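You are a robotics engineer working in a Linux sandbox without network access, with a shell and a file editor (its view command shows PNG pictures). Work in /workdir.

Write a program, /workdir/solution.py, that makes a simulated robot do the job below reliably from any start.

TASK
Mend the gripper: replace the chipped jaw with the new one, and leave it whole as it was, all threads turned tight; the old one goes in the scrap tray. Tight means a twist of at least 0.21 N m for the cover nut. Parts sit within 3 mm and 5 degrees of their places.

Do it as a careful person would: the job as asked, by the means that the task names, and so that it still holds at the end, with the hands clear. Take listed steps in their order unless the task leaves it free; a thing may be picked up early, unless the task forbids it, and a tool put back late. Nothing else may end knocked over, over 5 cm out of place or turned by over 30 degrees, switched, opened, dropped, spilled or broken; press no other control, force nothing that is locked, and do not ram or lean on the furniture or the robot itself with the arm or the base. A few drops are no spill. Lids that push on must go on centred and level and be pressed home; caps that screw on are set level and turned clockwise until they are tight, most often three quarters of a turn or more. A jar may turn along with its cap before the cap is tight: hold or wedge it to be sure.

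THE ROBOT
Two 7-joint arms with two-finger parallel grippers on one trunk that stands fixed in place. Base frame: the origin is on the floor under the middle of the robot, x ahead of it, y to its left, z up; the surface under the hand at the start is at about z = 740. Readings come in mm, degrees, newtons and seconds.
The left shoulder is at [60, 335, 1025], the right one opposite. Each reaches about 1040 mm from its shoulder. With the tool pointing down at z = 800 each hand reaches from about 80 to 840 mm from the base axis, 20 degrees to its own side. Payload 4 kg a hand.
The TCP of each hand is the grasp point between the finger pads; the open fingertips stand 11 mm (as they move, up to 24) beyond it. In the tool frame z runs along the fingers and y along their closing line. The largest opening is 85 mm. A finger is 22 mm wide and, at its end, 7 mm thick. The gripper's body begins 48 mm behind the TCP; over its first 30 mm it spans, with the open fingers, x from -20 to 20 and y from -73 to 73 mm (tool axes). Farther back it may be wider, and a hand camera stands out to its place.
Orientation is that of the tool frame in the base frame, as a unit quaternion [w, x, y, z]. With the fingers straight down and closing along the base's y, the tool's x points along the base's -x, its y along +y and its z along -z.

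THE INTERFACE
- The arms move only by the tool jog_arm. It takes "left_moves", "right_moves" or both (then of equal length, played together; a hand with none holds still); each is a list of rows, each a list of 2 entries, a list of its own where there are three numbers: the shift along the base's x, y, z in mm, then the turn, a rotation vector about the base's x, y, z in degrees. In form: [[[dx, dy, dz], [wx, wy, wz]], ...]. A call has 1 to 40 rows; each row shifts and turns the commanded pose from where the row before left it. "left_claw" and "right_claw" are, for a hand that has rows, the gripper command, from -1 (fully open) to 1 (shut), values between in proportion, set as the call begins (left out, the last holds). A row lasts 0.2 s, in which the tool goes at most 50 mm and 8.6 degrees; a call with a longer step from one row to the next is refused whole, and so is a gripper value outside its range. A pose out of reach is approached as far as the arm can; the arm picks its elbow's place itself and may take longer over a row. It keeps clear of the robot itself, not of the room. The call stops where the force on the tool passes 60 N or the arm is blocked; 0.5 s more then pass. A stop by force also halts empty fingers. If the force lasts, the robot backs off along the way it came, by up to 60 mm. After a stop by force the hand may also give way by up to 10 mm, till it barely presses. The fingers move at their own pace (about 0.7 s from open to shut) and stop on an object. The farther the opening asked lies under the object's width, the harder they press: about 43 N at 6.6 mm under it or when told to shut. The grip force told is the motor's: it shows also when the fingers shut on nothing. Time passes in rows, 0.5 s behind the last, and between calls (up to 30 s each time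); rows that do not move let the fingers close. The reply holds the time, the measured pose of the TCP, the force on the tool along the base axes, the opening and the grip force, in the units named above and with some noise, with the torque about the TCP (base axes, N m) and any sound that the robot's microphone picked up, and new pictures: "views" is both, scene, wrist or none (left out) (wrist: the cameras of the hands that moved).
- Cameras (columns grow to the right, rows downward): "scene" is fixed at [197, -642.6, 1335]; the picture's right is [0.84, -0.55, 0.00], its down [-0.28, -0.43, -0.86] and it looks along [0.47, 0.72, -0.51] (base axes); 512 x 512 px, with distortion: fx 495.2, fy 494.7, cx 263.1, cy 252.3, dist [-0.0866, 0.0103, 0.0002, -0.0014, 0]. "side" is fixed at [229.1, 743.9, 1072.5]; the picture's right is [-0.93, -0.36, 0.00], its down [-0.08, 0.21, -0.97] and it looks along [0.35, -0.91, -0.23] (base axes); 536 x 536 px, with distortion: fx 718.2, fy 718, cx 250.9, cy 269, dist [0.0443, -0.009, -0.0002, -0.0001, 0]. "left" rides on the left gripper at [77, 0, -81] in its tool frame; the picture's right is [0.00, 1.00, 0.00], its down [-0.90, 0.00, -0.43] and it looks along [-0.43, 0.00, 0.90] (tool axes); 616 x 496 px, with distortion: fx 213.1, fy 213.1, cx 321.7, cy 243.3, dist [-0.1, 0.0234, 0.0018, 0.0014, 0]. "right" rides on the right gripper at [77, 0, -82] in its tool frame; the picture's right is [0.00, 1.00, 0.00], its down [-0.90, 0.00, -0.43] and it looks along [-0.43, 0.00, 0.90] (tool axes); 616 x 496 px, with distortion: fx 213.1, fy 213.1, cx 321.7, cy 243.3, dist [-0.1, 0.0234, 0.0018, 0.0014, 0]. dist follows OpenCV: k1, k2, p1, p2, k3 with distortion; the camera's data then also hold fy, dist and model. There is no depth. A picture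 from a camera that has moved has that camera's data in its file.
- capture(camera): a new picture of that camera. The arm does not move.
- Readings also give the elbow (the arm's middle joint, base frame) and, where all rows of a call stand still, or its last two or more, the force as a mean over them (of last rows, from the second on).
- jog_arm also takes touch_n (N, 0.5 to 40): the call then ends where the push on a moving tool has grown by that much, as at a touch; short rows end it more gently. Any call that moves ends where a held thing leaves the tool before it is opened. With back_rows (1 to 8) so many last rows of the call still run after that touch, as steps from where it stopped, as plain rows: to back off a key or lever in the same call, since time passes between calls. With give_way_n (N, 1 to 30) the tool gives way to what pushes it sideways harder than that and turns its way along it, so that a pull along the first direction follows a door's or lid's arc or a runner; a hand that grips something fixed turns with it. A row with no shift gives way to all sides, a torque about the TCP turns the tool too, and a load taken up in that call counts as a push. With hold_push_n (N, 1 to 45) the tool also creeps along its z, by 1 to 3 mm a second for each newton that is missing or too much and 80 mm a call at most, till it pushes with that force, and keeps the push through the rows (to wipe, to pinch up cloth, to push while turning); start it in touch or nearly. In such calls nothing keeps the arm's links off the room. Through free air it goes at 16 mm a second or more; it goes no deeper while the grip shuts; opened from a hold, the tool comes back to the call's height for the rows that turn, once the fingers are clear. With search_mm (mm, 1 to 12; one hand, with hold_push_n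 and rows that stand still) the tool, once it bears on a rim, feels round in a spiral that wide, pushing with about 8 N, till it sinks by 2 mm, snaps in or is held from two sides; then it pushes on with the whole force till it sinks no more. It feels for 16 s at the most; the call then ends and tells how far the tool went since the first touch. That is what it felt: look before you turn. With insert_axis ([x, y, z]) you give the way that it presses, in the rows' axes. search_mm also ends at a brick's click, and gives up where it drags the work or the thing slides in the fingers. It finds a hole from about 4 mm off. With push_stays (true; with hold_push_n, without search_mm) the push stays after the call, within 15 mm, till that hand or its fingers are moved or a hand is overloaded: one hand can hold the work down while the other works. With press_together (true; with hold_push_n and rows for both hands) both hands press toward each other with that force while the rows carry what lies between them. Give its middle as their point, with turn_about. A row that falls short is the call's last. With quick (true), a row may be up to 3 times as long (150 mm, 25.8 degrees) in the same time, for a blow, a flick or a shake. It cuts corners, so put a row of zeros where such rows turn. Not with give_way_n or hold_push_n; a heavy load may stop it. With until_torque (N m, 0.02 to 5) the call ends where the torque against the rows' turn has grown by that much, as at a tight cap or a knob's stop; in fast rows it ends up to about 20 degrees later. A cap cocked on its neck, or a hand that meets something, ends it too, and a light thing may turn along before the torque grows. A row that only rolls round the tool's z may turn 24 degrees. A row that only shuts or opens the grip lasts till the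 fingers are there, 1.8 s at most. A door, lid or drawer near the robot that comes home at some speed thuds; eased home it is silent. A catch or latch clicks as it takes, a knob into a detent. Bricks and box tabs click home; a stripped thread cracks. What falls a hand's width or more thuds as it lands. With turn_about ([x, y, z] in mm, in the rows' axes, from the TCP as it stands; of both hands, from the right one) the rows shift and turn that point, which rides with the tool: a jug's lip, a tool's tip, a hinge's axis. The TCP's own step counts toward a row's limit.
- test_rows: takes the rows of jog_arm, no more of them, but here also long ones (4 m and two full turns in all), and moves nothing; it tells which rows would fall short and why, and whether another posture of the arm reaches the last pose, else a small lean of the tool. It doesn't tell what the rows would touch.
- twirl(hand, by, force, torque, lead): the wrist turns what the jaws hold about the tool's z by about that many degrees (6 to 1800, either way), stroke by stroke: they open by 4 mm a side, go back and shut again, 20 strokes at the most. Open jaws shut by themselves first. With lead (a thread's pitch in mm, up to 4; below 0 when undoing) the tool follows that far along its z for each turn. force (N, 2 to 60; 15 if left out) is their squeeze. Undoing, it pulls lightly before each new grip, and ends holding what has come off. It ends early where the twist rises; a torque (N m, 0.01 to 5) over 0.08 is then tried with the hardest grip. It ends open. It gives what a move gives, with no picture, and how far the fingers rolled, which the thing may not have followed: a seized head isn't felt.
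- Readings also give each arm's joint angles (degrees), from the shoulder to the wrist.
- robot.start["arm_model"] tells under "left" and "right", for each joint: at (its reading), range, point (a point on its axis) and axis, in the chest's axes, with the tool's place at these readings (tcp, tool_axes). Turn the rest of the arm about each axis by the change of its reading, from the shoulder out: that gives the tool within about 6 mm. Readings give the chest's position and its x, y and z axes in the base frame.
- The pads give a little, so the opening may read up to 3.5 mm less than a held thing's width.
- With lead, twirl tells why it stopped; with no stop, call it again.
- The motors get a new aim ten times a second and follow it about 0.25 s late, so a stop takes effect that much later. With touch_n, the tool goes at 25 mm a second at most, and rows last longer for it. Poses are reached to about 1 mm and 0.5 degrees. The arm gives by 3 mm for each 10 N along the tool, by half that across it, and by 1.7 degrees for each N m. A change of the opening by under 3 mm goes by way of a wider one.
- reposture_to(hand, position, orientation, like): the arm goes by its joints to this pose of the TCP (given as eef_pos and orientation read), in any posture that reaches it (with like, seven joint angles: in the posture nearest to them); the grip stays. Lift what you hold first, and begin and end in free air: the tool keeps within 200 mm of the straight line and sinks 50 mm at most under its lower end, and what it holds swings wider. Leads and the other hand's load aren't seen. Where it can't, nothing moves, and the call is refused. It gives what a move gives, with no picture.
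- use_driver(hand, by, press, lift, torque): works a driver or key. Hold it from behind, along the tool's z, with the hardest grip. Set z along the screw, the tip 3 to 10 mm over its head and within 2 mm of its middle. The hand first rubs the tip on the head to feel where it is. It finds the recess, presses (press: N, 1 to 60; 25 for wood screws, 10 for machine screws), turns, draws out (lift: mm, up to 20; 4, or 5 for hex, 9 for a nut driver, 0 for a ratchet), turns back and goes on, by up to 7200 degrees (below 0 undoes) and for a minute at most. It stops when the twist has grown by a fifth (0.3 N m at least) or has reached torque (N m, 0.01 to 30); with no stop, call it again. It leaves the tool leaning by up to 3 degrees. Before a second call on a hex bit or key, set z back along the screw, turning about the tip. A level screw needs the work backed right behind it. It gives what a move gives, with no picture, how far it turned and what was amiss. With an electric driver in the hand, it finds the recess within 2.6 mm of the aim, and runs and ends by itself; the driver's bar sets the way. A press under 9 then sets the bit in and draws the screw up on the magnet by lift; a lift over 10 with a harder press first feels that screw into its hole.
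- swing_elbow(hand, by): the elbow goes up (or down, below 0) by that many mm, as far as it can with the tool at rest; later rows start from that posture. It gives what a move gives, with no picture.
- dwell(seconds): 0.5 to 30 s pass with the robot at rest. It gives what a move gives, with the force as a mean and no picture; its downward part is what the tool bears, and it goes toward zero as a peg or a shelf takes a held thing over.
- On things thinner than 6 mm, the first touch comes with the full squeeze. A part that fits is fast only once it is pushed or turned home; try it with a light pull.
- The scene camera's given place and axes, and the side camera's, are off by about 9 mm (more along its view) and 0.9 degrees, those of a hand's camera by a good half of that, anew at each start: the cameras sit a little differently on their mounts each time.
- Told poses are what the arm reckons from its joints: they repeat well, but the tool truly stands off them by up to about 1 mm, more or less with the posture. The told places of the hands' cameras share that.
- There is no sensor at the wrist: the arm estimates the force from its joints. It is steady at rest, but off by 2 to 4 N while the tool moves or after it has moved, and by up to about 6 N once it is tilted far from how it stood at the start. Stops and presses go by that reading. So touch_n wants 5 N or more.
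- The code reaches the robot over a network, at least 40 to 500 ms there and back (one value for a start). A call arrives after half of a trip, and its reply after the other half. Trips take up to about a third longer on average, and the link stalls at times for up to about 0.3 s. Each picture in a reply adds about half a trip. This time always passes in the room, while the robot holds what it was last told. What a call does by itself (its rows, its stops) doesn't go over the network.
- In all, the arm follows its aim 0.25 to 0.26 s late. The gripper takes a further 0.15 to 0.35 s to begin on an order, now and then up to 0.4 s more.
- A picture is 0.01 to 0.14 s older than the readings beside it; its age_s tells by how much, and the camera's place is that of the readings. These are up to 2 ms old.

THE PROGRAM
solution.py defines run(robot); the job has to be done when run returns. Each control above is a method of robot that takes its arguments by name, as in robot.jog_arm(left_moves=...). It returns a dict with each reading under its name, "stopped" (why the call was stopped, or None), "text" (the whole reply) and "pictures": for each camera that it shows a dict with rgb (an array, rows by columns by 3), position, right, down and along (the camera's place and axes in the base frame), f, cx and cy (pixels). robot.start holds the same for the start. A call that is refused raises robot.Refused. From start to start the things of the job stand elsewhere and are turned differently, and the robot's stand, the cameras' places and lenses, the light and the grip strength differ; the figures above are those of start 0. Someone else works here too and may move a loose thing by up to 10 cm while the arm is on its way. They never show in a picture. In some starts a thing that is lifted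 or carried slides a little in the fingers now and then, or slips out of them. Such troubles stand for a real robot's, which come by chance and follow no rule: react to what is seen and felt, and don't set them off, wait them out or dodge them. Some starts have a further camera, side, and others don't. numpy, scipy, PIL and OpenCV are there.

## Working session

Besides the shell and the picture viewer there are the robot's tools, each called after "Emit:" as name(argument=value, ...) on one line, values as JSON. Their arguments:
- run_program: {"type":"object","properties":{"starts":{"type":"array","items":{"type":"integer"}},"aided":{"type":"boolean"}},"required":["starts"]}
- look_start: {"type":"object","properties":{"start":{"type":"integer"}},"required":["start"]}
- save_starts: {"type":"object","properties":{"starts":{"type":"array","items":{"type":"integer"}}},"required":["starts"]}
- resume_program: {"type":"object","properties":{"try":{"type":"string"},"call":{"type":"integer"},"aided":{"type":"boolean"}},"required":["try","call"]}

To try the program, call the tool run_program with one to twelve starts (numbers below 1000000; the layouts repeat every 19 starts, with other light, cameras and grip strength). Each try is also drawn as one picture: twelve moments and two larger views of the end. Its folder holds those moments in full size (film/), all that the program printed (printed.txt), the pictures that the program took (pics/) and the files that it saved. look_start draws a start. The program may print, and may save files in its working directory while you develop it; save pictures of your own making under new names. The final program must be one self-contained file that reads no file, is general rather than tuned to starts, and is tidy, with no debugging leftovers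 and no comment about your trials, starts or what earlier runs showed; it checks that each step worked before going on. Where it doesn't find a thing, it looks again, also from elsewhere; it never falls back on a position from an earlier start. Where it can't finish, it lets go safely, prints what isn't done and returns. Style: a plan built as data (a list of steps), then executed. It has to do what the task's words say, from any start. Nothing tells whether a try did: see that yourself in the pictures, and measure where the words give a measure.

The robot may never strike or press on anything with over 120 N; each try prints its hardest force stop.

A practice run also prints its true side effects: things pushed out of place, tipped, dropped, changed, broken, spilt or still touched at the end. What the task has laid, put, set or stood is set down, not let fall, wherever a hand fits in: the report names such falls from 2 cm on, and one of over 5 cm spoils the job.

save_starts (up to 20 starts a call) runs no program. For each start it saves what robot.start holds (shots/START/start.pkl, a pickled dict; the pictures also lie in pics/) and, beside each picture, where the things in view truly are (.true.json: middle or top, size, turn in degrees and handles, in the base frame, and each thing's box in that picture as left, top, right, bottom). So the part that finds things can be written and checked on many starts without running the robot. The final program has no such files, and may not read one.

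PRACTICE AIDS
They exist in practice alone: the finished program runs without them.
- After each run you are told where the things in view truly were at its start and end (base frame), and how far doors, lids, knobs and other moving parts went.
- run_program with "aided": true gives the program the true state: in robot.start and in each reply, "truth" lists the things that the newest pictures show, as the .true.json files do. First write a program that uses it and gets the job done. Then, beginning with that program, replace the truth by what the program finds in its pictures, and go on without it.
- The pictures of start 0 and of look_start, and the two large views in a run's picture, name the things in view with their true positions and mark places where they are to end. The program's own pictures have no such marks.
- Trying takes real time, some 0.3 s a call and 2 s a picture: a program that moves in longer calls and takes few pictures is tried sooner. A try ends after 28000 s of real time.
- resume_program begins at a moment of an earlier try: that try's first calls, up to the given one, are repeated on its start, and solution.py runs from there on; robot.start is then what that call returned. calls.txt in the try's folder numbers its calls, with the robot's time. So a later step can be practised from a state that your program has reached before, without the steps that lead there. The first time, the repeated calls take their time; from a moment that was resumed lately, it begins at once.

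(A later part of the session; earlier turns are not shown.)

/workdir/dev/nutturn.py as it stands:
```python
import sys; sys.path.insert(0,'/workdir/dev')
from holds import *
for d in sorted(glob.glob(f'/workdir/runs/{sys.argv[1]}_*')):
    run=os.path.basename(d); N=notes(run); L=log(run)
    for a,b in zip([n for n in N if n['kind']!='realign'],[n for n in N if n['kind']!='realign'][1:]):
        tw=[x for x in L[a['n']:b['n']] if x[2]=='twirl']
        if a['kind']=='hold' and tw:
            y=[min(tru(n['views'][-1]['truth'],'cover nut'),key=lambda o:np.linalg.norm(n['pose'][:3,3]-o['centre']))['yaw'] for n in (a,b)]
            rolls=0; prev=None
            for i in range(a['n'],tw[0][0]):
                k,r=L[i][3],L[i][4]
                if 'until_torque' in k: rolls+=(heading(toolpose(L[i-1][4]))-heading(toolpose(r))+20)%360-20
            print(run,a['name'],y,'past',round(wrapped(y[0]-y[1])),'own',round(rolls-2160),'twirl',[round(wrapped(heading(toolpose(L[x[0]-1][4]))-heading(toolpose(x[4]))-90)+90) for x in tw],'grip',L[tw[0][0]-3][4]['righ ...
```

```bash
cd /workdir && cat src/10_geometry.py src/20_parts.py
```

```text
"""Mend the wedge gripper: open it, swap the chipped jaw, close it and tighten its nuts.

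Lengths are mm, angles degrees, and poses 4 x 4 matrices in the robot's base frame.
The parts are found by fitting their shapes to the edges in the hand camera's pictures.
"""
import contextlib
import functools
import itertools
import math
from collections import namedtuple

import cv2
import numpy as np
from scipy.optimize import least_squares
from scipy.spatial import ConvexHull
from scipy.spatial.transform import Rotation

UP = np.array([0.0, 0.0, 1.0])
ZERO = np.zeros(3)
RANDOM = np.random.default_rng(0)


class Setback(Exception):
    """A step did not work this time; it may be tried again."""


class Impasse(Setback):
    """A setback that trying the same step again will seldom mend."""


# ---------------------------------------------------------------- poses

def shift(x=0.0, y=0.0, z=0.0):
    pose = np.eye(4)
    pose[:3, 3] = x, y, z
    return pose


def turn(x=0.0, y=0.0, z=0.0):
    pose = np.eye(4)
    pose[:3, :3] = cv2.Rodrigues(np.radians([x, y, z]))[0]
    return pose


def inverse(pose):
    return np.linalg.inv(pose)


def apply(pose, points):
    return np.asarray(points, float) @ pose[:3, :3].T + pose[:3, 3]


def placed(pose, position):
    pose = pose.copy()
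    pose[:3, 3] = position
    return pose


def at_height(pose, z):
    return placed(pose, (pose[0, 3], pose[1, 3], z))


def turn_between(start, end):
    return Rotation.from_matrix(end[:3, :3] @ start[:3, :3].T).as_rotvec(degrees=True)


def gap(a, b):
    """Distance and angle between two poses."""
    return np.linalg.norm(a[:3, 3] - b[:3, 3]), np.linalg.norm(turn_between(a, b))


def heading(pose):
    return math.degrees(math.atan2(pose[1, 0], pose[0, 0]))


def wrapped(angle):
    return (angle + 180) % 360 - 180


def lean(axis):
    """Angle between a direction and straight up."""
    return math.degrees(math.acos(np.clip(axis[2], -1, 1)))


def normalised(vectors):
    return vectors / np.maximum(np.linalg.norm(vectors, axis=-1, keepdims=True), 1e-9)


def swing(start, end):
    """The rotation vector of the shortest turn from one direction to another."""
    return normalised(np.cross(start, end) + (1e-7, 0, 0)) * math.degrees(math.acos(np.clip(start @ end, -1, 1)))


def off_lane(points, ends):
    """The distance of points from the straight lanes between the origin and some ends."""
    along = (points * ends).sum(-1, keepdims=True) / ((ends * ends).sum(-1, keepdims=True) + 1)
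    return np.linalg.norm(points - along.clip(0, 1) * ends, axis=-1)


def about(pivot, rotation):
    return shift(*pivot) @ rotation @ shift(*-pivot)


DOWN = turn(y=180)


# ---------------------------------------------------------------- shapes

def circle(radius, x=0.0, y=0.0, sides=24):
    angles = (np.arange(sides) + 0.5) * 2 * math.pi / sides
    return [(x + radius * math.cos(a), y + radius * math.sin(a)) for a in angles]


def rectangle(x0, x1, y0, y1):
    return [(x0, y0), (x1, y0), (x1, y1), (x0, y1)]


def octagon(x, y, x_flat, y_flat):
    half = [(x, -x_flat), (x, x_flat), (y_flat, y), (-y_flat, y)]
    return half + [(-a, -b) for a, b in half]


def upright(outline, z0, z1):
    return [(x, y, z) for x, y in outline for z in (z0, z1)]


def across(profile, half_width):
    return [(x, y, z) for x, z in profile for y in (-half_width, half_width)]


def along_line(a, b, spacing):
    count = max(1, round(np.linalg.norm(b - a) / spacing))
    return a + np.outer((np.arange(count) + 0.5) / count, b - a)


def level(outline, z):
    return np.array([(x, y, z) for x, y in outline], float)


class Solid:
    """The convex hull of some corners, in one paint."""

    def __init__(self, corners, paint):
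        self.corners = np.array(corners, float)
        self.paint = paint
        self.hull = ConvexHull(self.corners)
        self.planes = np.unique(self.hull.equations.round(5) + 0.0, axis=0)

    def distance(self, points):
        """A lower bound of the points' distance from the solid, negative inside."""
        return (points @ self.planes[:, :3].T + self.planes[:, 3]).max(-1)

    def cast(self, eye, rays, shrink=0.0):
        """At which multiple of each ray it is met (else infinity), and that face's normal."""
        rate = rays @ self.planes[:, :3].T + 1e-9
        crossing = -(self.planes[:, :3] @ eye + self.planes[:, 3] + shrink) / rate
        entries = np.where(rate < 0, crossing, -np.inf)
        enter, leave = entries.max(-1), np.where(rate > 0, crossing, np.inf).min(-1)
        met = (enter > 0) & (enter < leave)
        return np.where(met, enter, np.inf), self.planes[entries.argmax(-1), :3]

    def patches(self, area):
        """Points strewn over the faces, one for so much area, and the normals there."""
        triangles = self.corners[self.hull.simplices]
        sides = triangles[:, 1:] - triangles[:, :1]
        areas = np.cumsum(np.linalg.norm(np.cross(sides[:, 0], sides[:, 1]), axis=1) / 2)
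        index = np.searchsorted(areas, np.arange(area / 2, areas[-1], area))
        shares = np.outer(np.arange(len(index)), (0.7549, 0.5698)) % 1
        shares = np.where(shares.sum(1, keepdims=True) > 1, 1 - shares, shares)
        return triangles[index, 0] + np.einsum('nk,nkj->nj', shares, sides[index]), self.hull.equations[index, :3]

    def edges(self):
        """Each edge's ends and the normals of its two faces."""
        normals = self.hull.equations[:, :3]
        for i, neighbours in enumerate(self.hull.neighbors):
            for k, j in enumerate(neighbours):
                if j > i and normals[i] @ normals[j] < 0.9999:
                    a, b = self.corners[np.delete(self.hull.simplices[i], k)]
                    yield a, b, normals[i], normals[j]


class Shape:
    """Solids, and the rims of holes in their upper faces or the underside, with points along all edges."""

    def __init__(self, solids, rims=(), spacing=2.5):
        self.solids, self.rims, self.spacing = solids, rims, spacing
        self.corners = np.vstack([s.corners for s in solids])
        self.middle = (self.corners.min(0) + self.corners.max(0)) / 2
        self.radius = np.linalg.norm(self.corners - self.middle, axis=1).max()
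        lines = [edge for solid in solids for edge in solid.edges()]
        lines += [(a, b, UP if a[2] else -UP, ZERO) for rim in rims for a, b in zip(rim, np.roll(rim, 1, 0))]
        rows = np.array([(point, normalised(b - a), m, n)
                         for a, b, m, n in lines for point in along_line(a, b, spacing)])
        self.points, self.tangents, self.normals = rows[:, 0], rows[:, 1], rows[:, 2:]
        self.sharp = (rows[:, 2] * rows[:, 3]).sum(1) < 0.7

    def stances(self):
        """The directions that can point up while the shape rests on a level surface, its weight not too high."""
        centre = np.average([s.corners.mean(0) for s in self.solids], 0, [s.hull.volume for s in self.solids])
        hull = Solid(self.corners, None)
        ups, heights = -hull.planes[:, :3], -hull.planes @ (*centre, 1)
        over_its_face = hull.distance(centre - ups * heights[:, None]) < 0.01
        return normalised(ups[over_its_face & (heights < 1.3 * centre[2])])

    def distance(self, points):
        return np.min([solid.distance(points) for solid in self.solids], 0)

    def hides(self, points, eye):
        return np.any([solid.cast(eye, points - eye, 0.3)[0] < 1 for solid in self.solids], 0)

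    def visible(self, pose, eye, others=()):
        """Indices of the edge points in view, past the other (shape, pose) pairs."""
        own_eye = apply(inverse(pose), eye)
        facing = np.einsum('nkj,nj->nk', self.normals, normalised(own_eye - self.points))
        outline = (facing[:, 0] > 0) != (facing[:, 1] > 0)
        index = np.flatnonzero(outline | (self.sharp & (facing.min(1) > 0.15)))
        index = index[~self.hides(self.points[index], own_eye)]
        for shape, where in others:
            back = inverse(where)
            index = index[~shape.hides(apply(back @ pose, self.points[index]), apply(back, eye))]
        return index


def merged(things, spacing):
    """One shape out of several (shape, pose) pairs."""
    return Shape([Solid(apply(pose, s.corners), s.paint) for shape, pose in things for s in shape.solids],
                 [apply(pose, rim) for shape, pose in things for rim in shape.rims], spacing)


def clearance(shape, pose, others):
    """About the least distance from a shape to the other (shape, pose) pairs, 50 at most."""
    least = 50.0
    for other, where in others:
        between = inverse(where) @ pose
        if np.linalg.norm(apply(between, shape.middle) - other.middle) < shape.radius + other.radius + least:
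            least = min(least, other.distance(apply(between, shape.points)).min(),
                        shape.distance(apply(inverse(between), other.points)).min())
    return least


def lowest(shape, pose):
    return apply(pose, shape.corners)[:, 2].min()


def resting(shape, orientation, spot):
    """The pose in which a shape so turned rests with its middle over a spot."""
    x, y, _ = apply(orientation, shape.middle)
    return shift(*(spot - (x, y, lowest(shape, orientation)))) @ orientation


def laid_flat(shape, pose):
    """A pose turned about the shape's middle into the nearest of its stances."""
    axis = max(shape.stances @ pose[:3, :3].T, key=lambda direction: direction[2])
    return about(apply(pose, shape.middle), turn(*swing(axis, UP))) @ pose


# The gripper's frame lies on the bench under its middle, with x toward the chipped jaw.
# Each part's frame lies at the middle of its underside; a jaw's pad faces its -x.
BENCH_Z = 740.0
PLATE, DECK, STUD_Y = 9.0, 72.0, 44.0
BODY_OUTLINE = octagon(73.9, 57.9, 20.3, 14.4)
HOUSING = Shape(
    [Solid(upright(octagon(95, 75, 65, 85), 0, PLATE), 'housing'),
     Solid(upright(BODY_OUTLINE, PLATE, DECK), 'housing'),
     Solid(upright(rectangle(-12, 12, -76, -57.9), 22, 31), 'fittings'),
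     *(Solid(upright(circle(2.3, y=y, sides=12), DECK, 89), 'steel') for y in (-STUD_Y, STUD_Y))],
    [level(rectangle(-62.5, 62.5, -12.4, 12.4), DECK)], spacing=4)
COVER = Shape(
    [Solid(upright(BODY_OUTLINE, 0, 7.7), 'blue'), Solid(upright(circle(13.6), 7.7, 24), 'blue')],
    [level(rectangle(32, 62, -11.8, 11.8), 7.7), level(rectangle(-62, -32, -11.8, 11.8), 7.7),
     level(circle(7.5), 24), *(level(circle(3.6, y=y, sides=10), 7.7) for y in (-STUD_Y, STUD_Y))],
    spacing=4)
NUT = Shape(
    [Solid(upright(circle(9, sides=36), 0, 10), 'brass'),
     Solid([*upright(circle(15, sides=36), 10, 19.2), *level(circle(14.2, sides=36), 20)], 'brass')],
    [level(circle(3.6, sides=12), z) for z in (0, 20)])
WEDGE = Shape(
    [Solid([*level(circle(4.7), 0), *upright(circle(6), 3, 18)], 'steel'),
     Solid(across([(-7.6, 18), (7.6, 18), (19.3, 38), (-19.3, 38)], 11.5), 'brass'),
     Solid([*upright(circle(7), 38, 52), *level(circle(5.5), 56)], 'steel')])
JAW_BODY = [Solid(across([(-27, 0), (27.2, 0), (27.2, 20), (-15.2, 20)], 11.7), 'steel'),
            Solid(across([(4, 20), (22, 20), (22, 50), (15.2, 74), (4, 74)], 9.9), 'steel')]
JAW = Shape([*JAW_BODY, Solid(across(rectangle(0, 4, 42.3, 74), 9.9), 'orange')])
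CHIPPED_JAW = Shape([*JAW_BODY, Solid(across(rectangle(0, 4, 42.3, 60), 9.9), 'brown'),
                     Solid(across(rectangle(6.5, 15, 73.8, 74.1), 9.5), 'red')])
TRAY = Shape(
    [Solid(upright(rectangle(-71, 71, -56, 56), 0, 4), 'red'),
     *(Solid(upright(rectangle(s * 71, s * 75, -54, 54), 0, 35), 'red') for s in (-1, 1)),
     *(Solid(upright(rectangle(-69, 69, s * 56, s * 60), 0, 35), 'red') for s in (-1, 1))], spacing=5)
LEAFLET = Shape([Solid(across([(-95, 0), (95, 0), (55, 265)], 209), 'paper')], spacing=12)


def fingertip(opening):
    """How far the fingertips stand beyond the TCP."""
    return math.sqrt(57 ** 2 - (opening / 2 - 6) ** 2) - 32.8


@functools.cache
def finger_shape(opening):
    """The palm and the fingers, in the tool's frame."""
    tip, y = fingertip(opening), opening / 2
    pieces = [upright(rectangle(-22, 22, -38, 38), -80, -48)]
    for side in (-1, 1):
        links = [(11, y + 0.5, tip - 38), (11, y + 7, tip - 30), (14, y + 27, tip - 41),
                 (20, y + 31, tip - 52), (20, y + 1, tip - 44), (20, 66, -85), (20, 10, -85)]
        pieces += [upright(rectangle(-11, 11, side * y, side * (y + 7.5)), tip - 38, tip),
                   [(s * a, side * b, c) for a, b, c in links for s in (-1, 1)]]
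    return Shape([Solid(corners, 'hand') for corners in pieces], spacing=5)


# The rest of the hand: wrist, connector, wrist sensor and camera.
WRIST = Shape([Solid(corners, 'hand') for corners in (
    upright(circle(47, sides=12), -310, -88),
    upright(rectangle(-70, 0, -22, 22), -140, -88),
    upright(rectangle(0, 90, -48, 48), -185, -140),
    apply(shift(77, 0, -81.5) @ turn(y=-25.5), upright(rectangle(-21, 21, -23, 23), -30, 0)))], spacing=10)


Grip = namedtuple('Grip', 'pose width cost tolerance', defaults=(3.5,))
Thing = namedtuple('Thing', 'shape marks patch contrast seat turns grips', defaults=(1, None, (0,), ()))


def grips_on(point, width, bites, headings, tilts, cost=0.0):
    """Tool poses in a part's frame: the pads on a point, the fingertips a bite beyond it.

    Leaning fingers may also be set aside, to keep their lower corner off the bench.
    """
    return [Grip(shift(*point) @ turn(z=way) @ turn(y=tilt) @ DOWN @ shift(aside, 0, bite - fingertip(width)),
                 width, cost + abs(tilt) / 20 + bites[0] - bite + abs(aside) / 3)
            for bite in bites for way in headings for tilt in sorted({*tilts, *(-t for t in tilts)})
            for aside in ((0, -6.5, 6.5) if abs(tilt) > 30 else (0,))]


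def rough_grips(shape, pose):
    """Grips from above across whatever a shape offers in a pose, in its own frame; the squarer the better."""
    surface, normals = map(np.vstack, zip(*[solid.patches(8) for solid in shape.solids]))
    grips = []
    for solid, way, tilt, bite in itertools.product(shape.solids, range(0, 360, 15), range(-45, 46, 15), (8, 2, -2)):
        point = apply(pose, solid.corners.mean(0))
        hold = inverse(pose) @ shift(*point) @ turn(z=way) @ turn(y=tilt) @ DOWN
        x, y, z = apply(inverse(hold), surface).T
        between_pads = (abs(x) < 11) & (z < bite)
        y, facing = y[between_pads], normals[between_pads] @ hold[:3, 1]
        if len(y) > 40 and (width := np.ptp(y)) < 70:
            askew = 2 - facing[y > y.max() - 1.5].max() + facing[y < y.min() + 1.5].min()
            hold = hold @ shift(0, y.min() + width / 2, bite - fingertip(width))
            grips.append(Grip(hold, width, cost=40 * askew + width / 6 - bite / 2, tolerance=width))
    return grips


def hand_corners(grips):
    """For each grip, the corners of the hand in the part's frame."""
    return np.array([apply(grip.pose, np.vstack([finger_shape(round(grip.width)).corners, WRIST.corners]))
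                     for grip in grips])


ALL_ROUND = range(0, 360, 30)
TILTS = (0, 8, 16, 25, 35, 45, 50, 55, 70, 90, 110, 125, 135, 145)
NUT_WIDTH = 29
TURNING_GRIPS = grips_on((0, 0, 15), NUT_WIDTH, [4.5], ALL_ROUND, [0])
NUT_GRIPS = grips_on((0, 0, 15), NUT_WIDTH, (7, 4, 0.5), ALL_ROUND, TILTS)
COVER_GRIPS = grips_on((0, 0, 17), 26.5, (7, 5, 3), np.arange(22.5, 360, 45), TILTS[:8])
WEDGE_GRIPS = (grips_on((0, 0, 50), 14, (9, 6, 3), ALL_ROUND, TILTS)
               + grips_on((0, 0, 30), 23, (10, 5), (0, 180), TILTS[4:], cost=-3))
JAW_GRIPS = (grips_on((12, 0, 48), 20, (13, 8, 3), (0, 180), TILTS)
             + grips_on((11, 0, 46), 22, (6, 2), (90, 270), TILTS[4:])
             + grips_on((5, 0, 11), 23.4, (10, 4), (0, 180), TILTS[6:]))

# Each thing's shape, the paints that give it away, how wide a patch of them is and how well its edges show;
# for a part also its seat in the gripper, the turns that leave it the same and the ways to hold it.
JAW_SEAT = shift(35, 0, 52)
THINGS = {
    'housing': Thing(HOUSING, ['housing'], 60),
    'tray': Thing(TRAY, ['red'], 60, 0.7),
    'leaflet': Thing(LEAFLET, ['paper'], 80),
    'first nut': Thing(NUT, ['brass'], 20, 1, shift(0, -STUD_Y, 80), ALL_ROUND, NUT_GRIPS),
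    'second nut': Thing(NUT, ['brass'], 20, 1, shift(0, STUD_Y, 80), ALL_ROUND, NUT_GRIPS),
    'cover': Thing(COVER, ['blue'], 60, 1, shift(z=DECK), (0, 180), COVER_GRIPS),
    'wedge': Thing(WEDGE, ['brass'], 20, 1, shift(z=34), (0, 180), WEDGE_GRIPS),
    'good jaw': Thing(JAW, ['orange', 'lit steel'], 12, 1, turn(z=180) @ JAW_SEAT, (0,), JAW_GRIPS),
    'new jaw': Thing(JAW, ['orange', 'lit steel'], 12, 1, JAW_SEAT, (0,), JAW_GRIPS),
    'chipped jaw': Thing(CHIPPED_JAW, ['red', 'lit steel'], 12, 0.85, JAW_SEAT, (0,), JAW_GRIPS),
}
AS_FOUND = {'housing': np.eye(4),
            **{name: thing.seat for name, thing in THINGS.items() if thing.grips and name != 'new jaw'}}
GRIPPER = Thing(merged([(THINGS[name].shape, seat) for name, seat in AS_FOUND.items()], 4), ['blue'], 60)
Rest = namedtuple('Rest', 'orientation regrips onward_grips')


@functools.cache
def rests_of(name):
    """The ways in which a part can be set down, how many regrips each is from standing, and by which grips."""
    shape, grips = THINGS[name].shape, THINGS[name].grips
    hands, axes = hand_corners(grips), np.array([grip.pose[:3, 2] for grip in grips])
    ups = [UP] + [up for up in shape.stances if abs(up[0] * up[1]) < 0.01 and lean(up) > 1]
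    usable = [((hands @ up).min(1) > (shape.corners @ up).min() + 0.5) & (axes @ up < -0.55) for up in ups]
    found = {0: (0, ())}
    for regrips in (1, 2):
        leading_on = np.any([usable[i] for i in found], 0)
        for i, both in enumerate(usable & leading_on):
            if both.any():
                found.setdefault(i, (regrips, list(itertools.compress(grips, both))))
    return [Rest(turn(*swing(up, UP)), *found.get(i, (math.inf, ()))) for i, up in enumerate(ups)]
```

```bash
cd /workdir && cat src/30_vision.py src/40_search.py
```

```text
# ---------------------------------------------------------------- pictures

# A pixel has the tint of the nearest of these colours, once the picture is balanced on the bench.
SWATCHES = {
    'green': [(120, 143, 131)],
    'dim green': [(68, 82, 75)],
    'black': [(16, 18, 17), (34, 36, 36)],
    'slate': [(45, 52, 72), (14, 24, 42), (98, 104, 124)],
    'grey': [(75, 75, 77), (135, 135, 137)],
    'white': [(215, 215, 215)],
    'blue': [(50, 115, 215), (15, 50, 115), (115, 175, 250)],
    'brass': [(200, 165, 50), (90, 70, 12), (250, 235, 130), (252, 252, 180), (62, 62, 22)],
    'orange': [(220, 110, 45), (130, 55, 12), (235, 160, 115)],
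    'brown': [(56, 36, 20), (125, 88, 52)],
    'red': [(200, 50, 45), (115, 20, 17), (215, 110, 108)],
}
# In per cent, the tints that each paint shows. Steel mirrors what is round it, or the lights.
LOOKS = {
    'bench': {'green': 85, 'dim green': 12},
    'housing': {'slate': 75, 'black': 10, 'grey': 10, 'dim green': 1, 'blue': 1},
    'fittings': {'slate': 40, 'black': 10, 'grey': 10, 'dim green': 10, 'blue': 10, 'brass': 15, 'white': 3},
    'steel': {'green': 20, 'dim green': 25, 'slate': 20, 'grey': 20, 'white': 2, 'blue': 5, 'red': 8},
    'lit steel': {'grey': 45, 'white': 40, 'slate': 5, 'green': 3, 'dim green': 3},
    'blue': {'blue': 88, 'slate': 4, 'green': 4, 'dim green': 2},
    'brass': {'brass': 85, 'white': 5, 'dim green': 5},
    'orange': {'orange': 80, 'white': 6, 'grey': 6, 'brown': 4, 'red': 3},
    'brown': {'brown': 70, 'black': 10, 'grey': 5, 'slate': 5, 'orange': 3, 'red': 3},
    'red': {'red': 95},
    'paper': {'white': 45, 'grey': 20, 'slate': 20, 'blue': 8, 'brass': 3, 'black': 2, 'orange': 1},
    'hand': {'black': 80, 'grey': 10, 'green': 5},
}
PAINTS, TINTS = list(LOOKS), list(SWATCHES)
LIKELIHOOD = np.log([[look.get(tint, 0.5) for tint in SWATCHES] for look in LOOKS.values()])
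STEEL, LIT_STEEL = PAINTS.index('steel'), PAINTS.index('lit steel')


def colour_code(rgb):
    red, green, blue = np.moveaxis(np.log(np.asarray(rgb, np.float32) + 8), -1, 0)
    return np.stack([red - green, blue - green, (red + green + blue) / 12], -1)


def tints_of(rgb):
    """For each pixel the index of its tint."""
    red, green, blue = np.moveaxis(rgb, -1, 0)
    bench = (green > 1.04 * red) & (green < 1.5 * red) & (green > 0.97 * blue) & (green > 60)
    gain = SWATCHES['green'][0] / np.median(rgb[bench], 0) if bench.mean() > 0.02 else 1
    gain = 1 + (gain - 1) * np.clip((255 - rgb.max(2, keepdims=True)) / 30, 0, 1)
    swatches = colour_code([colour for colours in SWATCHES.values() for colour in colours])
    tints = np.array([i for i, colours in enumerate(SWATCHES.values()) for _ in colours])
    return tints[(2 * colour_code(rgb * gain) @ swatches.T - (swatches ** 2).sum(1)).argmax(-1)]


Match = namedtuple('Match', 'points pixels normals offsets clear weights')


class View:
    """A picture with its camera, and the hand's pose and opening when it was taken."""

    def __init__(self, picture, mount_error, tool, opening):
        self.told = np.eye(4)
        axes = np.array([picture[k] for k in ('right', 'down', 'along')], float).T
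        self.told[:3, :3] = Rotation.from_matrix(axes).as_matrix()
        self.told[:3, 3] = picture['position']
        self.mount(mount_error)
        self.focal = np.array([picture['f'], picture.get('fy', picture['f'])], float)
        self.centre = np.array([picture['cx'], picture['cy']], float)
        self.lens = np.array(picture.get('dist', np.zeros(5)), float)
        self.rgb = cv2.GaussianBlur(np.asarray(picture['rgb'], np.float32), (0, 0), 0.6)
        self.size = np.array(self.rgb.shape[1::-1])
        self.hand = [(finger_shape(round(opening)), tool)]

    def mount(self, error):
        self.pose = self.told @ error

    @property
    def eye(self):
        return self.pose[:3, 3]

    def project(self, points):
        local = (points - self.eye) @ self.pose[:3, :3]
        x, y = np.moveaxis(np.clip(local[..., :2] / np.maximum(local[..., 2:], 1), -3, 3), -1, 0)
        k1, k2, p1, p2, k3 = self.lens
        r2 = x * x + y * y
        radial = 1 + r2 * (k1 + r2 * (k2 + r2 * k3))
        bent = np.stack([x * radial + 2 * p1 * x * y + p2 * (r2 + 2 * x * x),
                         y * radial + 2 * p2 * x * y + p1 * (r2 + 2 * y * y)], -1)
        return bent * self.focal + self.centre

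    def inside(self, pixels, border=4):
        return ((pixels > border) & (pixels < self.size - 1 - border)).all(-1)

    def rays(self):
        """Each pixel's direction in the camera's axes."""
        flat = (np.stack(np.meshgrid(*map(np.arange, self.size)), -1) - self.centre) / self.focal
        flat = cv2.undistortPoints(flat.reshape(-1, 1, 2), np.eye(3), self.lens).reshape(flat.shape)
        return normalised(np.dstack([flat, np.ones(flat.shape[:2])])).astype(np.float32)

    def tints(self):
        return tints_of(self.rgb)

    def grain(self):
        """The edges near each pixel as a complex number: their clearness, and twice their normal's angle."""
        slope = (cv2.Sobel(self.rgb, -1, 1, 0) + 1j * cv2.Sobel(self.rgb, -1, 0, 1)) / 8
        grain = (slope ** 2).sum(2)
        grain /= abs(grain) + faint(self.rgb) ** 2
        return cv2.GaussianBlur(grain.real, (0, 0), 1) + 1j * cv2.GaussianBlur(grain.imag, (0, 0), 1)

    def window(self, points):
        """The slices of the picture that hold the points."""
        pixels = self.project(points)
        low = np.clip(pixels.min(0) - 3, 0, self.size).astype(int)
        high = np.clip(pixels.max(0) + 4, 0, self.size).astype(int)
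        return slice(low[1], high[1]), slice(low[0], high[0])

    def shows_bench(self, points):
        pixels = self.project(points)
        columns, rows = np.moveaxis(np.clip(pixels, 0, self.size - 1).astype(int), -1, 0)
        return self.inside(pixels) & (LIKELIHOOD[PAINTS.index('bench'), self.tints[rows, columns]] > 0)

    def render(self, shape, pose):
        """The window that a shape shows in, and there its depth and the index of its paint."""
        box = self.window(apply(pose, shape.points))
        rays = self.rays[box] @ (self.pose[:3, :3].T @ pose[:3, :3])
        depth, paint = np.full(rays.shape[:2], np.inf), np.zeros(rays.shape[:2], int)
        for solid in shape.solids:
            here, normals = solid.cast(apply(inverse(pose), self.eye), rays)
            nearer = here < depth
            depth[nearer], paint[nearer] = here[nearer], PAINTS.index(solid.paint)
            if solid.paint == 'steel':
                mirrored = rays - 2 * normals * (rays * normals).sum(-1, keepdims=True)
                paint[nearer & (mirrored @ pose[2, :3] > 0.1)] = LIT_STEEL
        return box, depth, paint

    def backdrop(self, things):
        """Depth and paint of each pixel, were there only the bench, the hand and these things."""
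        depth = (BENCH_Z - 25 - self.eye[2]) / np.minimum(self.rays @ self.pose[2, :3], -1e-3)
        paint = np.zeros(depth.shape, int)
        for shape, pose in [*things, *self.hand]:
            box, here, its_paint = self.render(shape, pose)
            nearer = here < depth[box]
            depth[box][nearer], paint[box][nearer] = here[nearer], its_paint[nearer]
        return depth, paint

    def outline(self, shape, pose, others=()):
        """The visible edge points of a shape, their pixels and the edges' normals there."""
        index = shape.visible(pose, self.eye, [*others, *self.hand])
        points = apply(pose, shape.points[index])
        pixels = self.project(points)
        run = self.project(points + shape.tangents[index] @ pose[:3, :3].T) - pixels
        scale = self.focal[0] / np.linalg.norm(points - self.eye, axis=1)
        keep = self.inside(pixels) & (np.linalg.norm(run, axis=1) > 0.25 * scale)
        return points[keep], pixels[keep], normalised(run[keep, ::-1] * (1, -1))

    def match_edges(self, shape, pose, others, reach):
        """For a shape's visible edge points: how far off the likeliest edge lies, within so many pixels."""
        points, pixels, normals = self.outline(shape, pose, others)
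        if not len(points):
            return Match(points, pixels, normals, *np.zeros((3, 0)))
        steps = np.arange(-reach - 1, reach + 1.01, 0.5)
        spots = pixels[:, None] + steps[:, None] * normals[:, None]
        aside = normals[:, None, ::-1] * (1, -1)
        profile = sum(cv2.remap(self.rgb, (spots + k * aside).astype(np.float32), None,
                                cv2.INTER_CUBIC, borderMode=cv2.BORDER_REPLICATE)
                      for k in (-1, 0, 1)) / 3
        slope = np.linalg.norm(profile[:, 2:] - profile[:, :-2], axis=2)
        before, here, after = slope[:, :-2], slope[:, 1:-1], slope[:, 2:]
        steps = steps[2:-2]
        clear = here ** 2 / (here ** 2 + faint(profile[:, 2:-2]) ** 2) * (here >= before) * (here > after)
        best = np.arange(len(pixels)), (clear * np.exp(-(steps / reach) ** 2)).argmax(1)
        bend = np.minimum(before[best] - 2 * here[best] + after[best], -1e-6)
        offsets = steps[best[1]] + np.clip(0.25 * (before[best] - after[best]) / bend, -0.25, 0.25)
        weights = clear[best] / (1 + (offsets / (0.45 * reach)) ** 2)
        return Match(points, pixels, normals, offsets, clear[best], weights)


def faint(rgb):
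    """The slope, in levels to a pixel, of an edge that barely shows among these colours."""
    return 3 + 0.07 * rgb.mean(-1)


def edge_equations(view, match, pivot):
    """Weighted linear equations in the small shift and turn that lay matched points on their edges."""
    rates = np.stack([((view.project(match.points + 0.1 * axis) - match.pixels) * match.normals).sum(1) / 0.1
                      for axis in np.eye(3)], 1)
    rates = np.c_[rates, np.radians(np.cross(match.points - pivot, rates))]
    return rates * match.weights[:, None], match.offsets * match.weights


def leeway(x=0.0, y=0.0, z=0.0, roll=0.0, pitch=0.0, yaw=0.0, axes=np.eye(4)):
    """By how much a pose may be off along and about some axes: rows of shift and turn in base axes."""
    return np.diag([x, y, z, roll, pitch, yaw]) @ np.kron(np.eye(2), axes[:3, :3].T)


def fit_pose(views, shape, pose, others, motions):
    """Refine a pose on the edges in the views, within a leeway."""
    total = np.zeros(6)
    for reach in (4, 3, 3, 2, 2, 1.5, 1.5):
        pivot = apply(pose, shape.middle)
        rates, offsets = map(np.concatenate, zip(*[
            edge_equations(view, view.match_edges(shape, pose, others, reach), pivot) for view in views]))
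        rates = rates @ motions.T
        step = 1.2 * np.linalg.solve(rates.T @ rates + 2 * np.eye(6), rates.T @ offsets - 2 * total)
        total += step
        step = step @ motions
        pose = shift(*step[:3]) @ about(pivot, turn(*step[3:])) @ pose
    return pose


def edge_match(views, shape, pose, others=()):
    """The share of the shape's visible edge points that lie on edges in the views."""
    matches = [view.match_edges(shape, pose, others, 2) for view in views]
    return sum(m.clear @ np.exp(-m.offsets ** 2) for m in matches) / (5 + sum(len(m.clear) for m in matches))


# ---------------------------------------------------------------- finding things

EDGE_WEIGHT = 12
LIKE_ENOUGH, SURE = 0.27, 0.4
DIRECTIONS = normalised(RANDOM.normal(size=(300, 3)))
Sketch = namedtuple('Sketch', 'points normals paints area tangents length in_view')


@functools.cache
def sketch_of(shape):
    """A few points on a shape's faces, then on its sharp edges, and which of them show from each direction."""
    area = sum(solid.hull.area for solid in shape.solids) / 300
    patches = [(point, normal, PAINTS.index(solid.paint)) for solid in shape.solids
               for point, normal in zip(*solid.patches(area)) if shape.distance(point + normal) > 0]
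    points, normals, paints = map(np.array, zip(*patches))
    sharp = np.flatnonzero(shape.sharp)
    edges = sharp[::math.ceil(len(sharp) / 200)]
    points = np.vstack([points, shape.points[edges]])
    in_view = np.array([~shape.hides(points, shape.middle + (shape.radius + 180) * d) for d in DIRECTIONS])
    return Sketch(points, normals, paints, area, shape.tangents[edges],
                  shape.spacing * len(sharp) / len(edges), in_view)


class Evidence:
    """What a view shows beyond the bench, the hand and the things whose places are known."""

    def __init__(self, view, others):
        self.view = view
        self.depth, paint = view.backdrop(others)
        self.known = LIKELIHOOD[paint, view.tints]

    def pixels_of(self, points):
        """The points' pixel indices, and the pixels to a mm there: 0 where they don't show."""
        pixels = self.view.project(points)
        inside = self.view.inside(pixels)
        pixels = np.where(inside[..., None], pixels + 0.5, 0).astype(int)
        index = pixels[..., 1], pixels[..., 0]
        distance = np.linalg.norm(points - self.view.eye, axis=-1)
        return index, inside * (distance < self.depth[index] + 4) * self.view.focal[0] / distance

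    def votes(self, paints, points, size):
        """How well a patch of these paints, so wide and among known things, suits each point; and if it shows."""
        index, scale = self.pixels_of(points)
        best = LIKELIHOOD[[PAINTS.index(paint) for paint in paints]].max(0)
        gain = np.maximum(best[self.view.tints] - self.known - 1, 0)
        known_round_it = cv2.blur((self.known > 0).astype(float), (2 * size + 60,) * 2)
        return (cv2.GaussianBlur(gain, (0, 0), 0.3 * size) * known_round_it ** 2)[index] * (scale > 0), scale > 0

    def scores(self, shape, poses):
        """How much better the view is explained with the shape in each of many poses."""
        sketch, view = sketch_of(shape), self.view
        count = len(sketch.paints)
        turns, places = poses[:, :3, :3], poses[:, :3, 3]
        eyes = np.einsum('nj,njk->nk', view.eye - places, turns)
        index, scale = self.pixels_of(sketch.points @ turns.transpose(0, 2, 1) + places[:, None])
        scale *= sketch.in_view[((eyes - shape.middle) @ DIRECTIONS.T).argmax(1)]
        sights = normalised(eyes[:, None] - sketch.points)
        facing = np.maximum((sights[:, :count] * sketch.normals).sum(2), 0)
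        faces, edges = tuple(i[:, :count] for i in index), tuple(i[:, count:] for i in index)
        mirrored = 2 * facing[..., None] * sketch.normals - sights[:, :count]
        lit = (sketch.paints == STEEL) & (np.einsum('nmj,nj->nm', mirrored, turns[:, 2]) > 0.1)
        gain = LIKELIHOOD[np.where(lit, LIT_STEEL, sketch.paints), view.tints[faces]] - self.known[faces]
        picture_axes = (view.pose[:3, 0] + 1j * view.pose[:3, 1]) @ turns
        normals = np.einsum('nmj,nj->nm', np.cross(sights[:, count:], sketch.tangents), picture_axes)
        agreement = (view.grain[edges] * normals.conj() ** 2).real / (abs(normals) + 1e-6)
        return (sketch.area * (gain * facing * scale[:, :count] ** 2).sum(1)
                + EDGE_WEIGHT * sketch.length * (agreement * scale[:, count:]).sum(1))


def likely_spots(evidence, thing, near, span):
    """A few places, best first, where the views show a thing's paints and no known thing explains them."""
    points = np.mgrid[280:900:7, -620:480:7, 10:140:14].reshape(3, -1).T + BENCH_Z * UP
    away = np.linalg.norm(points[:, :2] - near[:2], axis=1)
    points, away = points[away < span], away[away < span]
    if not (evidence and len(points)):
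        return []
    votes, shows = map(np.array, zip(*[e.votes(thing.marks, points, thing.patch) for e in evidence]))
    votes = (np.sqrt(votes).sum(0) / (shows.sum(0) + 0.5)) ** 2 * (1 - 0.5 * away / span)
    spots = []
    while len(spots) < 3 and votes.max() > 0.1:
        spots.append(points[votes.argmax()])
        votes[np.linalg.norm((points - spots[-1])[:, :2], axis=1) < thing.shape.radius + 15] = 0
    return spots


def climb(evidence, shape, poses, motions, trials=150):
    """Better the poses by ever smaller random steps, dropping the worst as they go; best first."""
    def scored(candidates):
        sunk = BENCH_Z - 3 - (candidates[:, 2, :3] @ shape.corners.T).min(1) - candidates[:, 2, 3]
        candidates[:, 2, 3] += np.maximum(sunk, 0)
        return np.concatenate([total_scores(evidence, shape, candidates[i:i + 100])
                               for i in range(0, len(candidates), 100)])

    poses = np.array(poses)
    scores = scored(poses)
    for size, keep in zip(np.geomspace(1, 0.08, 12), np.geomspace(trials / 5, 10, 12)):
        best = np.argsort(-scores)[:round(keep)]
        poses, scores = poses[best], scores[best]
        tried = np.repeat(poses, max(5, round(0.5 * trials / len(poses))), 0)
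        steps = RANDOM.normal(size=(len(tried), 6)) * RANDOM.uniform(0.2, 1, (len(tried), 1)) * size @ motions
        middles = tried[:, :3, :3] @ shape.middle + tried[:, :3, 3] + steps[:, :3]
        tried[:, :3, :3] = Rotation.from_rotvec(steps[:, 3:], degrees=True).as_matrix() @ tried[:, :3, :3]
        tried[:, :3, 3] = middles - tried[:, :3, :3] @ shape.middle
        new_scores = scored(tried).reshape(len(poses), -1)
        better = new_scores.max(1) > scores
        poses[better] = tried.reshape(len(poses), -1, 4, 4)[better, new_scores.argmax(1)[better]]
        scores = np.maximum(scores, new_scores.max(1))
    return poses[np.argsort(-scores)]


def total_scores(evidence, shape, poses):
    return sum(e.scores(shape, np.array(poses)) for e in evidence)


def merits(evidence, shape, poses, others):
    views = [e.view for e in evidence]
    return total_scores(evidence, shape, poses).clip(1) * [edge_match(views, shape, pose, others) for pose in poses]


def best_fit(evidence, shape, poses, others, motions):
    """Fit each of some poses to the edges, and give the one that then explains the views best."""
    poses = [fit_pose([e.view for e in evidence], shape, pose, others, motions) for pose in poses]
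    return poses[merits(evidence, shape, poses, others).argmax()]


def search_pose(evidence, shape, spot, others, standing):
    """The pose near a spot in which a shape explains the views best: standing on the bench, or any."""
    wide = shape.radius / 4

    def strewn(turns, on_bench):
        turns = Rotation.from_rotvec(np.outer(np.arange(len(turns)), UP)) * turns
        poses = np.tile(np.eye(4), (len(turns), 1, 1))
        poses[:, :3, :3] = turns.as_matrix()
        poses[:, :3, 3] = spot + RANDOM.normal(size=(len(turns), 3)) * wide - turns.apply(shape.middle)
        if on_bench:
            poses[:, 2, 3] = BENCH_Z - (poses[:, 2, :3] @ shape.corners.T).min(1)
        return poses

    poses, motions = strewn(Rotation.identity(600), True), leeway(wide, wide, 1, yaw=15)
    if not standing:
        rests = Rotation.from_rotvec(RANDOM.choice([swing(up, UP) for up in shape.stances], 1200), degrees=True)
        poses = np.vstack([poses[:200], strewn(rests, True), strewn(Rotation.identity(300), False),
                           strewn(Rotation.from_quat(RANDOM.normal(size=(2800, 4))), False)])
        motions = leeway(wide, wide, wide, 15, 15, 15)
    return best_fit(evidence, shape, climb(evidence, shape, poses, motions, 0.4 * len(poses))[:6], others, motions)


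def pixels_showing(views, shape, pose, others):
    """For each pixel that a shape covers: the index of its paint, that of the tint, and whether it shows there."""
    columns = []
    for view in views:
        box, depth, paint = view.render(shape, pose)
        covered = np.isfinite(depth)
        points = apply(view.pose, view.rays[box][covered] * depth[covered, None])
        hidden = [other.hides(apply(inverse(where), points), apply(inverse(where), view.eye))
                  for other, where in [*others, *view.hand]]
        columns.append((paint[covered], view.tints[box][covered], ~np.any(hidden, 0)))
    return map(np.concatenate, zip(*columns))


def likeness(views, shape, pose, others):
    """How well a shape in a pose agrees with the views, in edges and in tints, from 0 to 1."""
    paints, tints, shows = pixels_showing(views, shape, pose, others)
    suits = (LIKELIHOOD[paints, tints] > math.log(4.5)) & shows
    return edge_match(views, shape, pose, others) * (suits.sum() / (shows.sum() + 20)) ** 2


def credence(views, thing, pose, others):
    """A thing's likeness in a pose, allowing for its contrast; less where it is mostly hidden.

    The jaws are told apart by whether the pad is orange.
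    """
    if thing.shape in (JAW, CHIPPED_JAW):
        paints, tints, shows = pixels_showing(views, JAW, pose, others)
        orange = tints[shows & (paints == PAINTS.index('orange'))] == TINTS.index('orange')
        if len(orange) > 60 and (orange.mean() < 0.35 if thing.shape is JAW else orange.mean() > 0.55):
            return 0.0
    *_, shows = pixels_showing(views, thing.shape, pose, others)
    return likeness(views, thing.shape, pose, others) / thing.contrast * min(2 * shows.sum() / (len(shows) + 1), 1)


def find_standing(thing, views, others, near, span):
    """The likeliest pose of a thing that stands on the bench round a point, and its credence."""
    evidence = [Evidence(view, others) for view in views]
    best = None, 0.0
    for spot in likely_spots(evidence, thing, near, span):
        pose = search_pose(evidence, thing.shape, spot, others, standing=True)
        best = max(best, (pose, credence(views, thing, pose, others)), key=lambda match: match[1])
        if best[1] > SURE:
            break
    return best


def calibrate(views, shape, pose):
    """Fit how the hand camera sits on its mount, and a level shape's pose, to views from all round."""
    def poses_for(x):
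        mount_error = shift(*x[:3]) @ turn(*x[3:6])
        for view in views:
            view.mount(mount_error)
        return mount_error, pose @ shift(*x[6:9]) @ turn(z=x[9])

    def misfit(x):
        where = poses_for(x)[1]
        return np.concatenate([
            (((view.project(apply(where @ inverse(start), m.points)) - m.pixels) * m.normals).sum(1) - m.offsets)
            * m.weights for view, start, m in zip(views, starts, matches)])

    unknowns = np.zeros(10)
    starts = [climb([Evidence(view, ())], shape, [pose], leeway(10, 10, 10, yaw=5))[0] for view in views]
    for reach in (4, 6, 5, 5, 4, 4, 3, 3, 2, 2, 2, 1.5, 1.5):
        matches = [view.match_edges(shape, start, (), reach) for view, start in zip(views, starts)]
        unknowns = least_squares(misfit, unknowns).x
        starts = [poses_for(unknowns)[1]] * len(views)
    return poses_for(unknowns)
```

```bash
cd /workdir && cat dev/trace.py dev/odd.sh dev/build.sh dev/lg.sh; ls shots | tr '\n' ' '
```

```text
# ======== development tracing (not part of the final program)
import pickle, time, sys, traceback
np.set_printoptions(precision=1, suppress=True, linewidth=200)
TN = {'first nut': 'cover nut', 'second nut': 'cover nut', 'cover': 'gripper cover', 'wedge': 'drive wedge', 'good jaw': 'gripper jaw', 'new jaw': 'new jaw', 'chipped jaw': 'chipped jaw', 'tray': 'scrap tray'}
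class D: truth = None; f = None; t0 = time.time(); clock = 0; pics = 0; fitter = None; robot = None; depth = 0; hook = None
def L(*a): print(f'[{D.robot.n} {D.clock:.0f}s {time.time() - D.t0:.0f}r]', ' ' * D.depth, *a, file=D.f)
def P(T): return f'{T[:3, 3]} h{heading(T):.1f} l{lean(T[:3, 2]):.1f}'
def err(name, T):
    m = apply(T, THINGS[name].shape.middle); c = [o for o in D.truth or [] if o['name'] == TN.get(name)]
    if not c: return ''
    o = min(c, key=lambda o: np.linalg.norm(m - o['centre']))
    return f"ERR {m - o['centre']} yaw {wrapped(heading(T) - o['yaw']):.1f} tilt {o['tilt']}"
class Rec:
    def __init__(s, robot):
        s._r = robot; s.start = robot.start; s.Refused = robot.Refused; s.n = 0
        s._f = open('log.pkl', 'wb'); s._put('start', {}, robot.start)
    def _put(s, name, k, r):
        r = dict(r); r['pictures'] = list(r.get('pictures') or {})
        pickle.dump((s.n, '', name, k, r), s._f); s._f.flush()
    def __getattr__(s, name):
        f = getattr(s._r, name)
        def call(**k):
            r = f(**k); s.n += 1; s._put(name, k, r); D.clock = r.get('clock', D.clock)
            if name == 'capture': D.truth = r.get('truth'); D.pics += 1
            if name == 'test_rows' and 'short' in r['text']: L('test_rows', r['text'][:150])
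            elif r.get('stopped') or r.get('heard') or 'search_mm' in k or 'out of reach' in r['text']:
                L(name, [x for x in k if 'moves' not in x], r.get('right_eef_pos'), 'F', r.get('right_contact_force'), 'T', r.get('right_wrist_torque'), 'w', r.get('right_grip_width'), '|', str(r['stopped'])[:130], r.get('heard') or '', [l[:160] for l in r['text'].split('\n') if 'out of reach' in l])
            return r
        return call
def wrap(owner, name, before=None, after=None):
    f = owner[name] if isinstance(owner, dict) else getattr(owner, name)
    def g(*a, **k):
        if before: before(*a, **k)
        D.depth += 1
        try: r = f(*a, **k)
        finally: D.depth -= 1
        if after: after(r, *a, **k)
        return r
    if isinstance(owner, dict): owner[name] = g
    else: setattr(owner, name, g)
def note(kind, name, views, pose):
    b = D.fitter.bench
    pickle.dump(dict(kind=kind, name=name, n=D.robot.n, views=[v.meta for v in views], pose=pose, where=dict(b.where), held=b.held, in_hand=b.in_hand, mount=b.arm.mount_error), D.notes); D.notes.flush()
def _look(v, arm): v.meta = dict(pic=D.pics, tool=arm.pose, opening=arm.opening, truth=D.truth)
wrap(Arm, 'look', after=_look)
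wrap(Fitter, '__init__', after=lambda r, s, robot: setattr(D, 'fitter', s))
wrap(globals(), 'likeness', after=lambda r, views, shape, pose, others: L(f'likeness {r:.2f}', [v.meta['pic'] for v in views], P(pose)))
wrap(globals(), 'credence', after=lambda r, ev, thing, pose, others: r < SURE and L(f'credence {r:.2f}', [v.meta['pic'] for v in ev], P(pose)))
wrap(Bench, 'find_gripper', after=lambda r, b: L('mount', P(b.arm.mount_error), {n: P(p) for n, p in b.where.items() if n not in AS_FOUND or n == 'housing'}))
wrap(Bench, 'locate', after=lambda r, b, name, *g: (L('LOCATED', name, P(b.where[name]), err(name, b.where[name])), note('locate', name, b.views, b.where[name])))
wrap(Bench, 'search', before=lambda b, name, near, span: L('SEARCH', name, near))
wrap(Bench, 'realign', after=lambda r, b, name, view: (L('realign', name, P(b.where[name])), note('realign', name, [view], b.where[name])))
wrap(Fitter, 'choose_way', after=lambda w, f, name, place: L('WAY', name, w[1].place, 'grip', P(w[0].pose), round(w[0].width), 'rough' * int(w[0].tolerance > 4), 'goal', P(w[1].pose), [(round(np.linalg.norm(t)), round(s)) for t, s in map(f.arm.angles, (f.bench.where[name] @ w[0].pose, w[1].pose @ w[0].pose))]))
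wrap(Fitter, 'check_hold', before=lambda f, v: L('hold was', P(f.bench.in_hand), err(f.bench.held, f.arm.pose @ f.bench.in_hand), 'w', f.arm.opening),
     after=lambda r, f, v: (L('hold now', P(f.bench.in_hand), err(f.bench.held, f.arm.pose @ f.bench.in_hand)), note('hold', f.bench.held, [v], f.arm.pose @ f.bench.in_hand)))
wrap(Fitter, 'lower', after=lambda r, f, name, goal, *a, **k: L('LOWERED', name, r, (f.bench.where[name] - goal)[:3, 3]))
wrap(Fitter, 'is_on_thread', before=lambda f: setattr(D, 'z', f.arm.pose[2, 3]), after=lambda r, f: L('thread', r, round(f.arm.pose[2, 3] - D.z, 1), f.arm.reading('contact_force'), f.arm.opening))
_print = print
def print(*a, file=None, **k):
    if file is None: L('PRINT', *a); _print(*[str(x)[:110] for x in a])
    else: _print(*a, file=file, **k)
_run = run
def run(robot):
    D.f = open('log.txt', 'w', buffering=1); D.notes = open('notes.pkl', 'wb'); D.robot = Rec(robot)
    try: _run(D.robot)
    except Exception: L(traceback.format_exc()); raise
#!/bin/sh
# what was unusual in each try of a batch
cd /workdir; for d in runs/$1_*; do r=$(basename $d); echo == $r; dev/lg.sh $r 18 | grep -E "search_mm|LOWERED.*False|SEARCH|credence|reach|PRINT Set|crack|LOCATED.*tilt [1-9]" | sed "s/jog_arm .*insert_axis'\]/search/; s/ T \[[^]]*\]//" | cut -c1-120 | head -${2:-14}; done
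python dev/nutturn.py $1 | grep -o "past [-0-9]*" | cut -c6- | sort -n | tr '\n' ' '
#!/bin/sh
# usage: build.sh [extra dev files...]
cd /workdir; cat src/*.py "$@" > solution.py; python -c "import solution" && wc -l solution.py
#!/bin/sh
# usage: lg.sh run from_call [to_call]
awk -F'[[ ]' -v a=$2 -v b=${3:-99999} '!/^\[/ || ($2>=a && $2<=b)' /workdir/runs/$1/log.txt | grep -v "thread True" | sed 's/stopped in row \([0-9]*\) (right hand): the force on the tool changed.*/touch row \1/; s/  */ /g; s/ [0-9]*s [0-9]*r\]/]/; s/stopped in row [0-9]* (right hand): //' | cut -c1-200
0 1 10 11 12 13 14 15 16 17 18 2 3 4 5 6 7 8 9 
```

Emit:
save_starts(starts=[52,53,54,55,56,57,58,59,60,61,62,63,64,65,66,67,68,69,70,71])

```text
shots/52: start.pkl, pics/000_scene.true.json, pics/000_right.true.json, pics/000_left.true.json, pics/000_side.true.json
shots/53: start.pkl, pics/000_scene.true.json, pics/000_right.true.json, pics/000_left.true.json, pics/000_side.true.json
shots/54: start.pkl, pics/000_scene.true.json, pics/000_right.true.json, pics/000_left.true.json, pics/000_side.true.json
shots/55: start.pkl, pics/000_scene.true.json, pics/000_right.true.json, pics/000_left.true.json, pics/000_side.true.json
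shots/56: start.pkl, pics/000_scene.true.json, pics/000_right.true.json, pics/000_left.true.json, pics/000_side.true.json
shots/57: start.pkl, pics/000_scene.true.json, pics/000_right.true.json, pics/000_left.true.json, pics/000_side.true.json
shots/58: start.pkl, pics/000_scene.true.json, pics/000_right.true.json, pics/000_left.true.json, pics/000_side.true.json
shots/59: start.pkl, pics/000_scene.true.json, pics/000_right.true.json, pics/000_left.true.json, pics/000_side.true.json
shots/60: start.pkl, pics/000_scene.true.json, pics/000_right.true.json, pics/000_left.true.json, pics/000_side.true.json
shots/61: start.pkl, pics/000_scene.true.json, pics/000_right.true.json, pics/000_left.true.json, pics/000_side.true.json
shots/62: start.pkl, pics/000_scene.true.json, pics/000_right.true.json, pics/000_left.true.json, pics/000_side.true.json
shots/63: start.pkl, pics/000_scene.true.json, pics/000_right.true.json, pics/000_left.true.json, pics/000_side.true.json
shots/64: start.pkl, pics/000_scene.true.json, pics/000_right.true.json, pics/000_left.true.json, pics/000_side.true.json
shots/65: start.pkl, pics/000_scene.true.json, pics/000_right.true.json, pics/000_left.true.json, pics/000_side.true.json
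shots/66: start.pkl, pics/000_scene.true.json, pics/000_right.true.json, pics/000_left.true.json, pics/000_side.true.json
shots/67: start.pkl, pics/000_scene.true.json, pics/000_right.true.json, pics/000_left.true.json, pics/000_side.true.json
shots/68: start.pkl, pics/000_scene.true.json, pics/000_right.true.json, pics/000_left.true.json, pics/000_side.true.json
shots/69: start.pkl, pics/000_scene.true.json, pics/000_right.true.json, pics/000_left.true.json, pics/000_side.true.json
shots/70: start.pkl, pics/000_scene.true.json, pics/000_right.true.json, pics/000_left.true.json, pics/000_side.true.json
shots/71: start.pkl, pics/000_scene.true.json, pics/000_right.true.json, pics/000_left.true.json, pics/000_side.true.json
```

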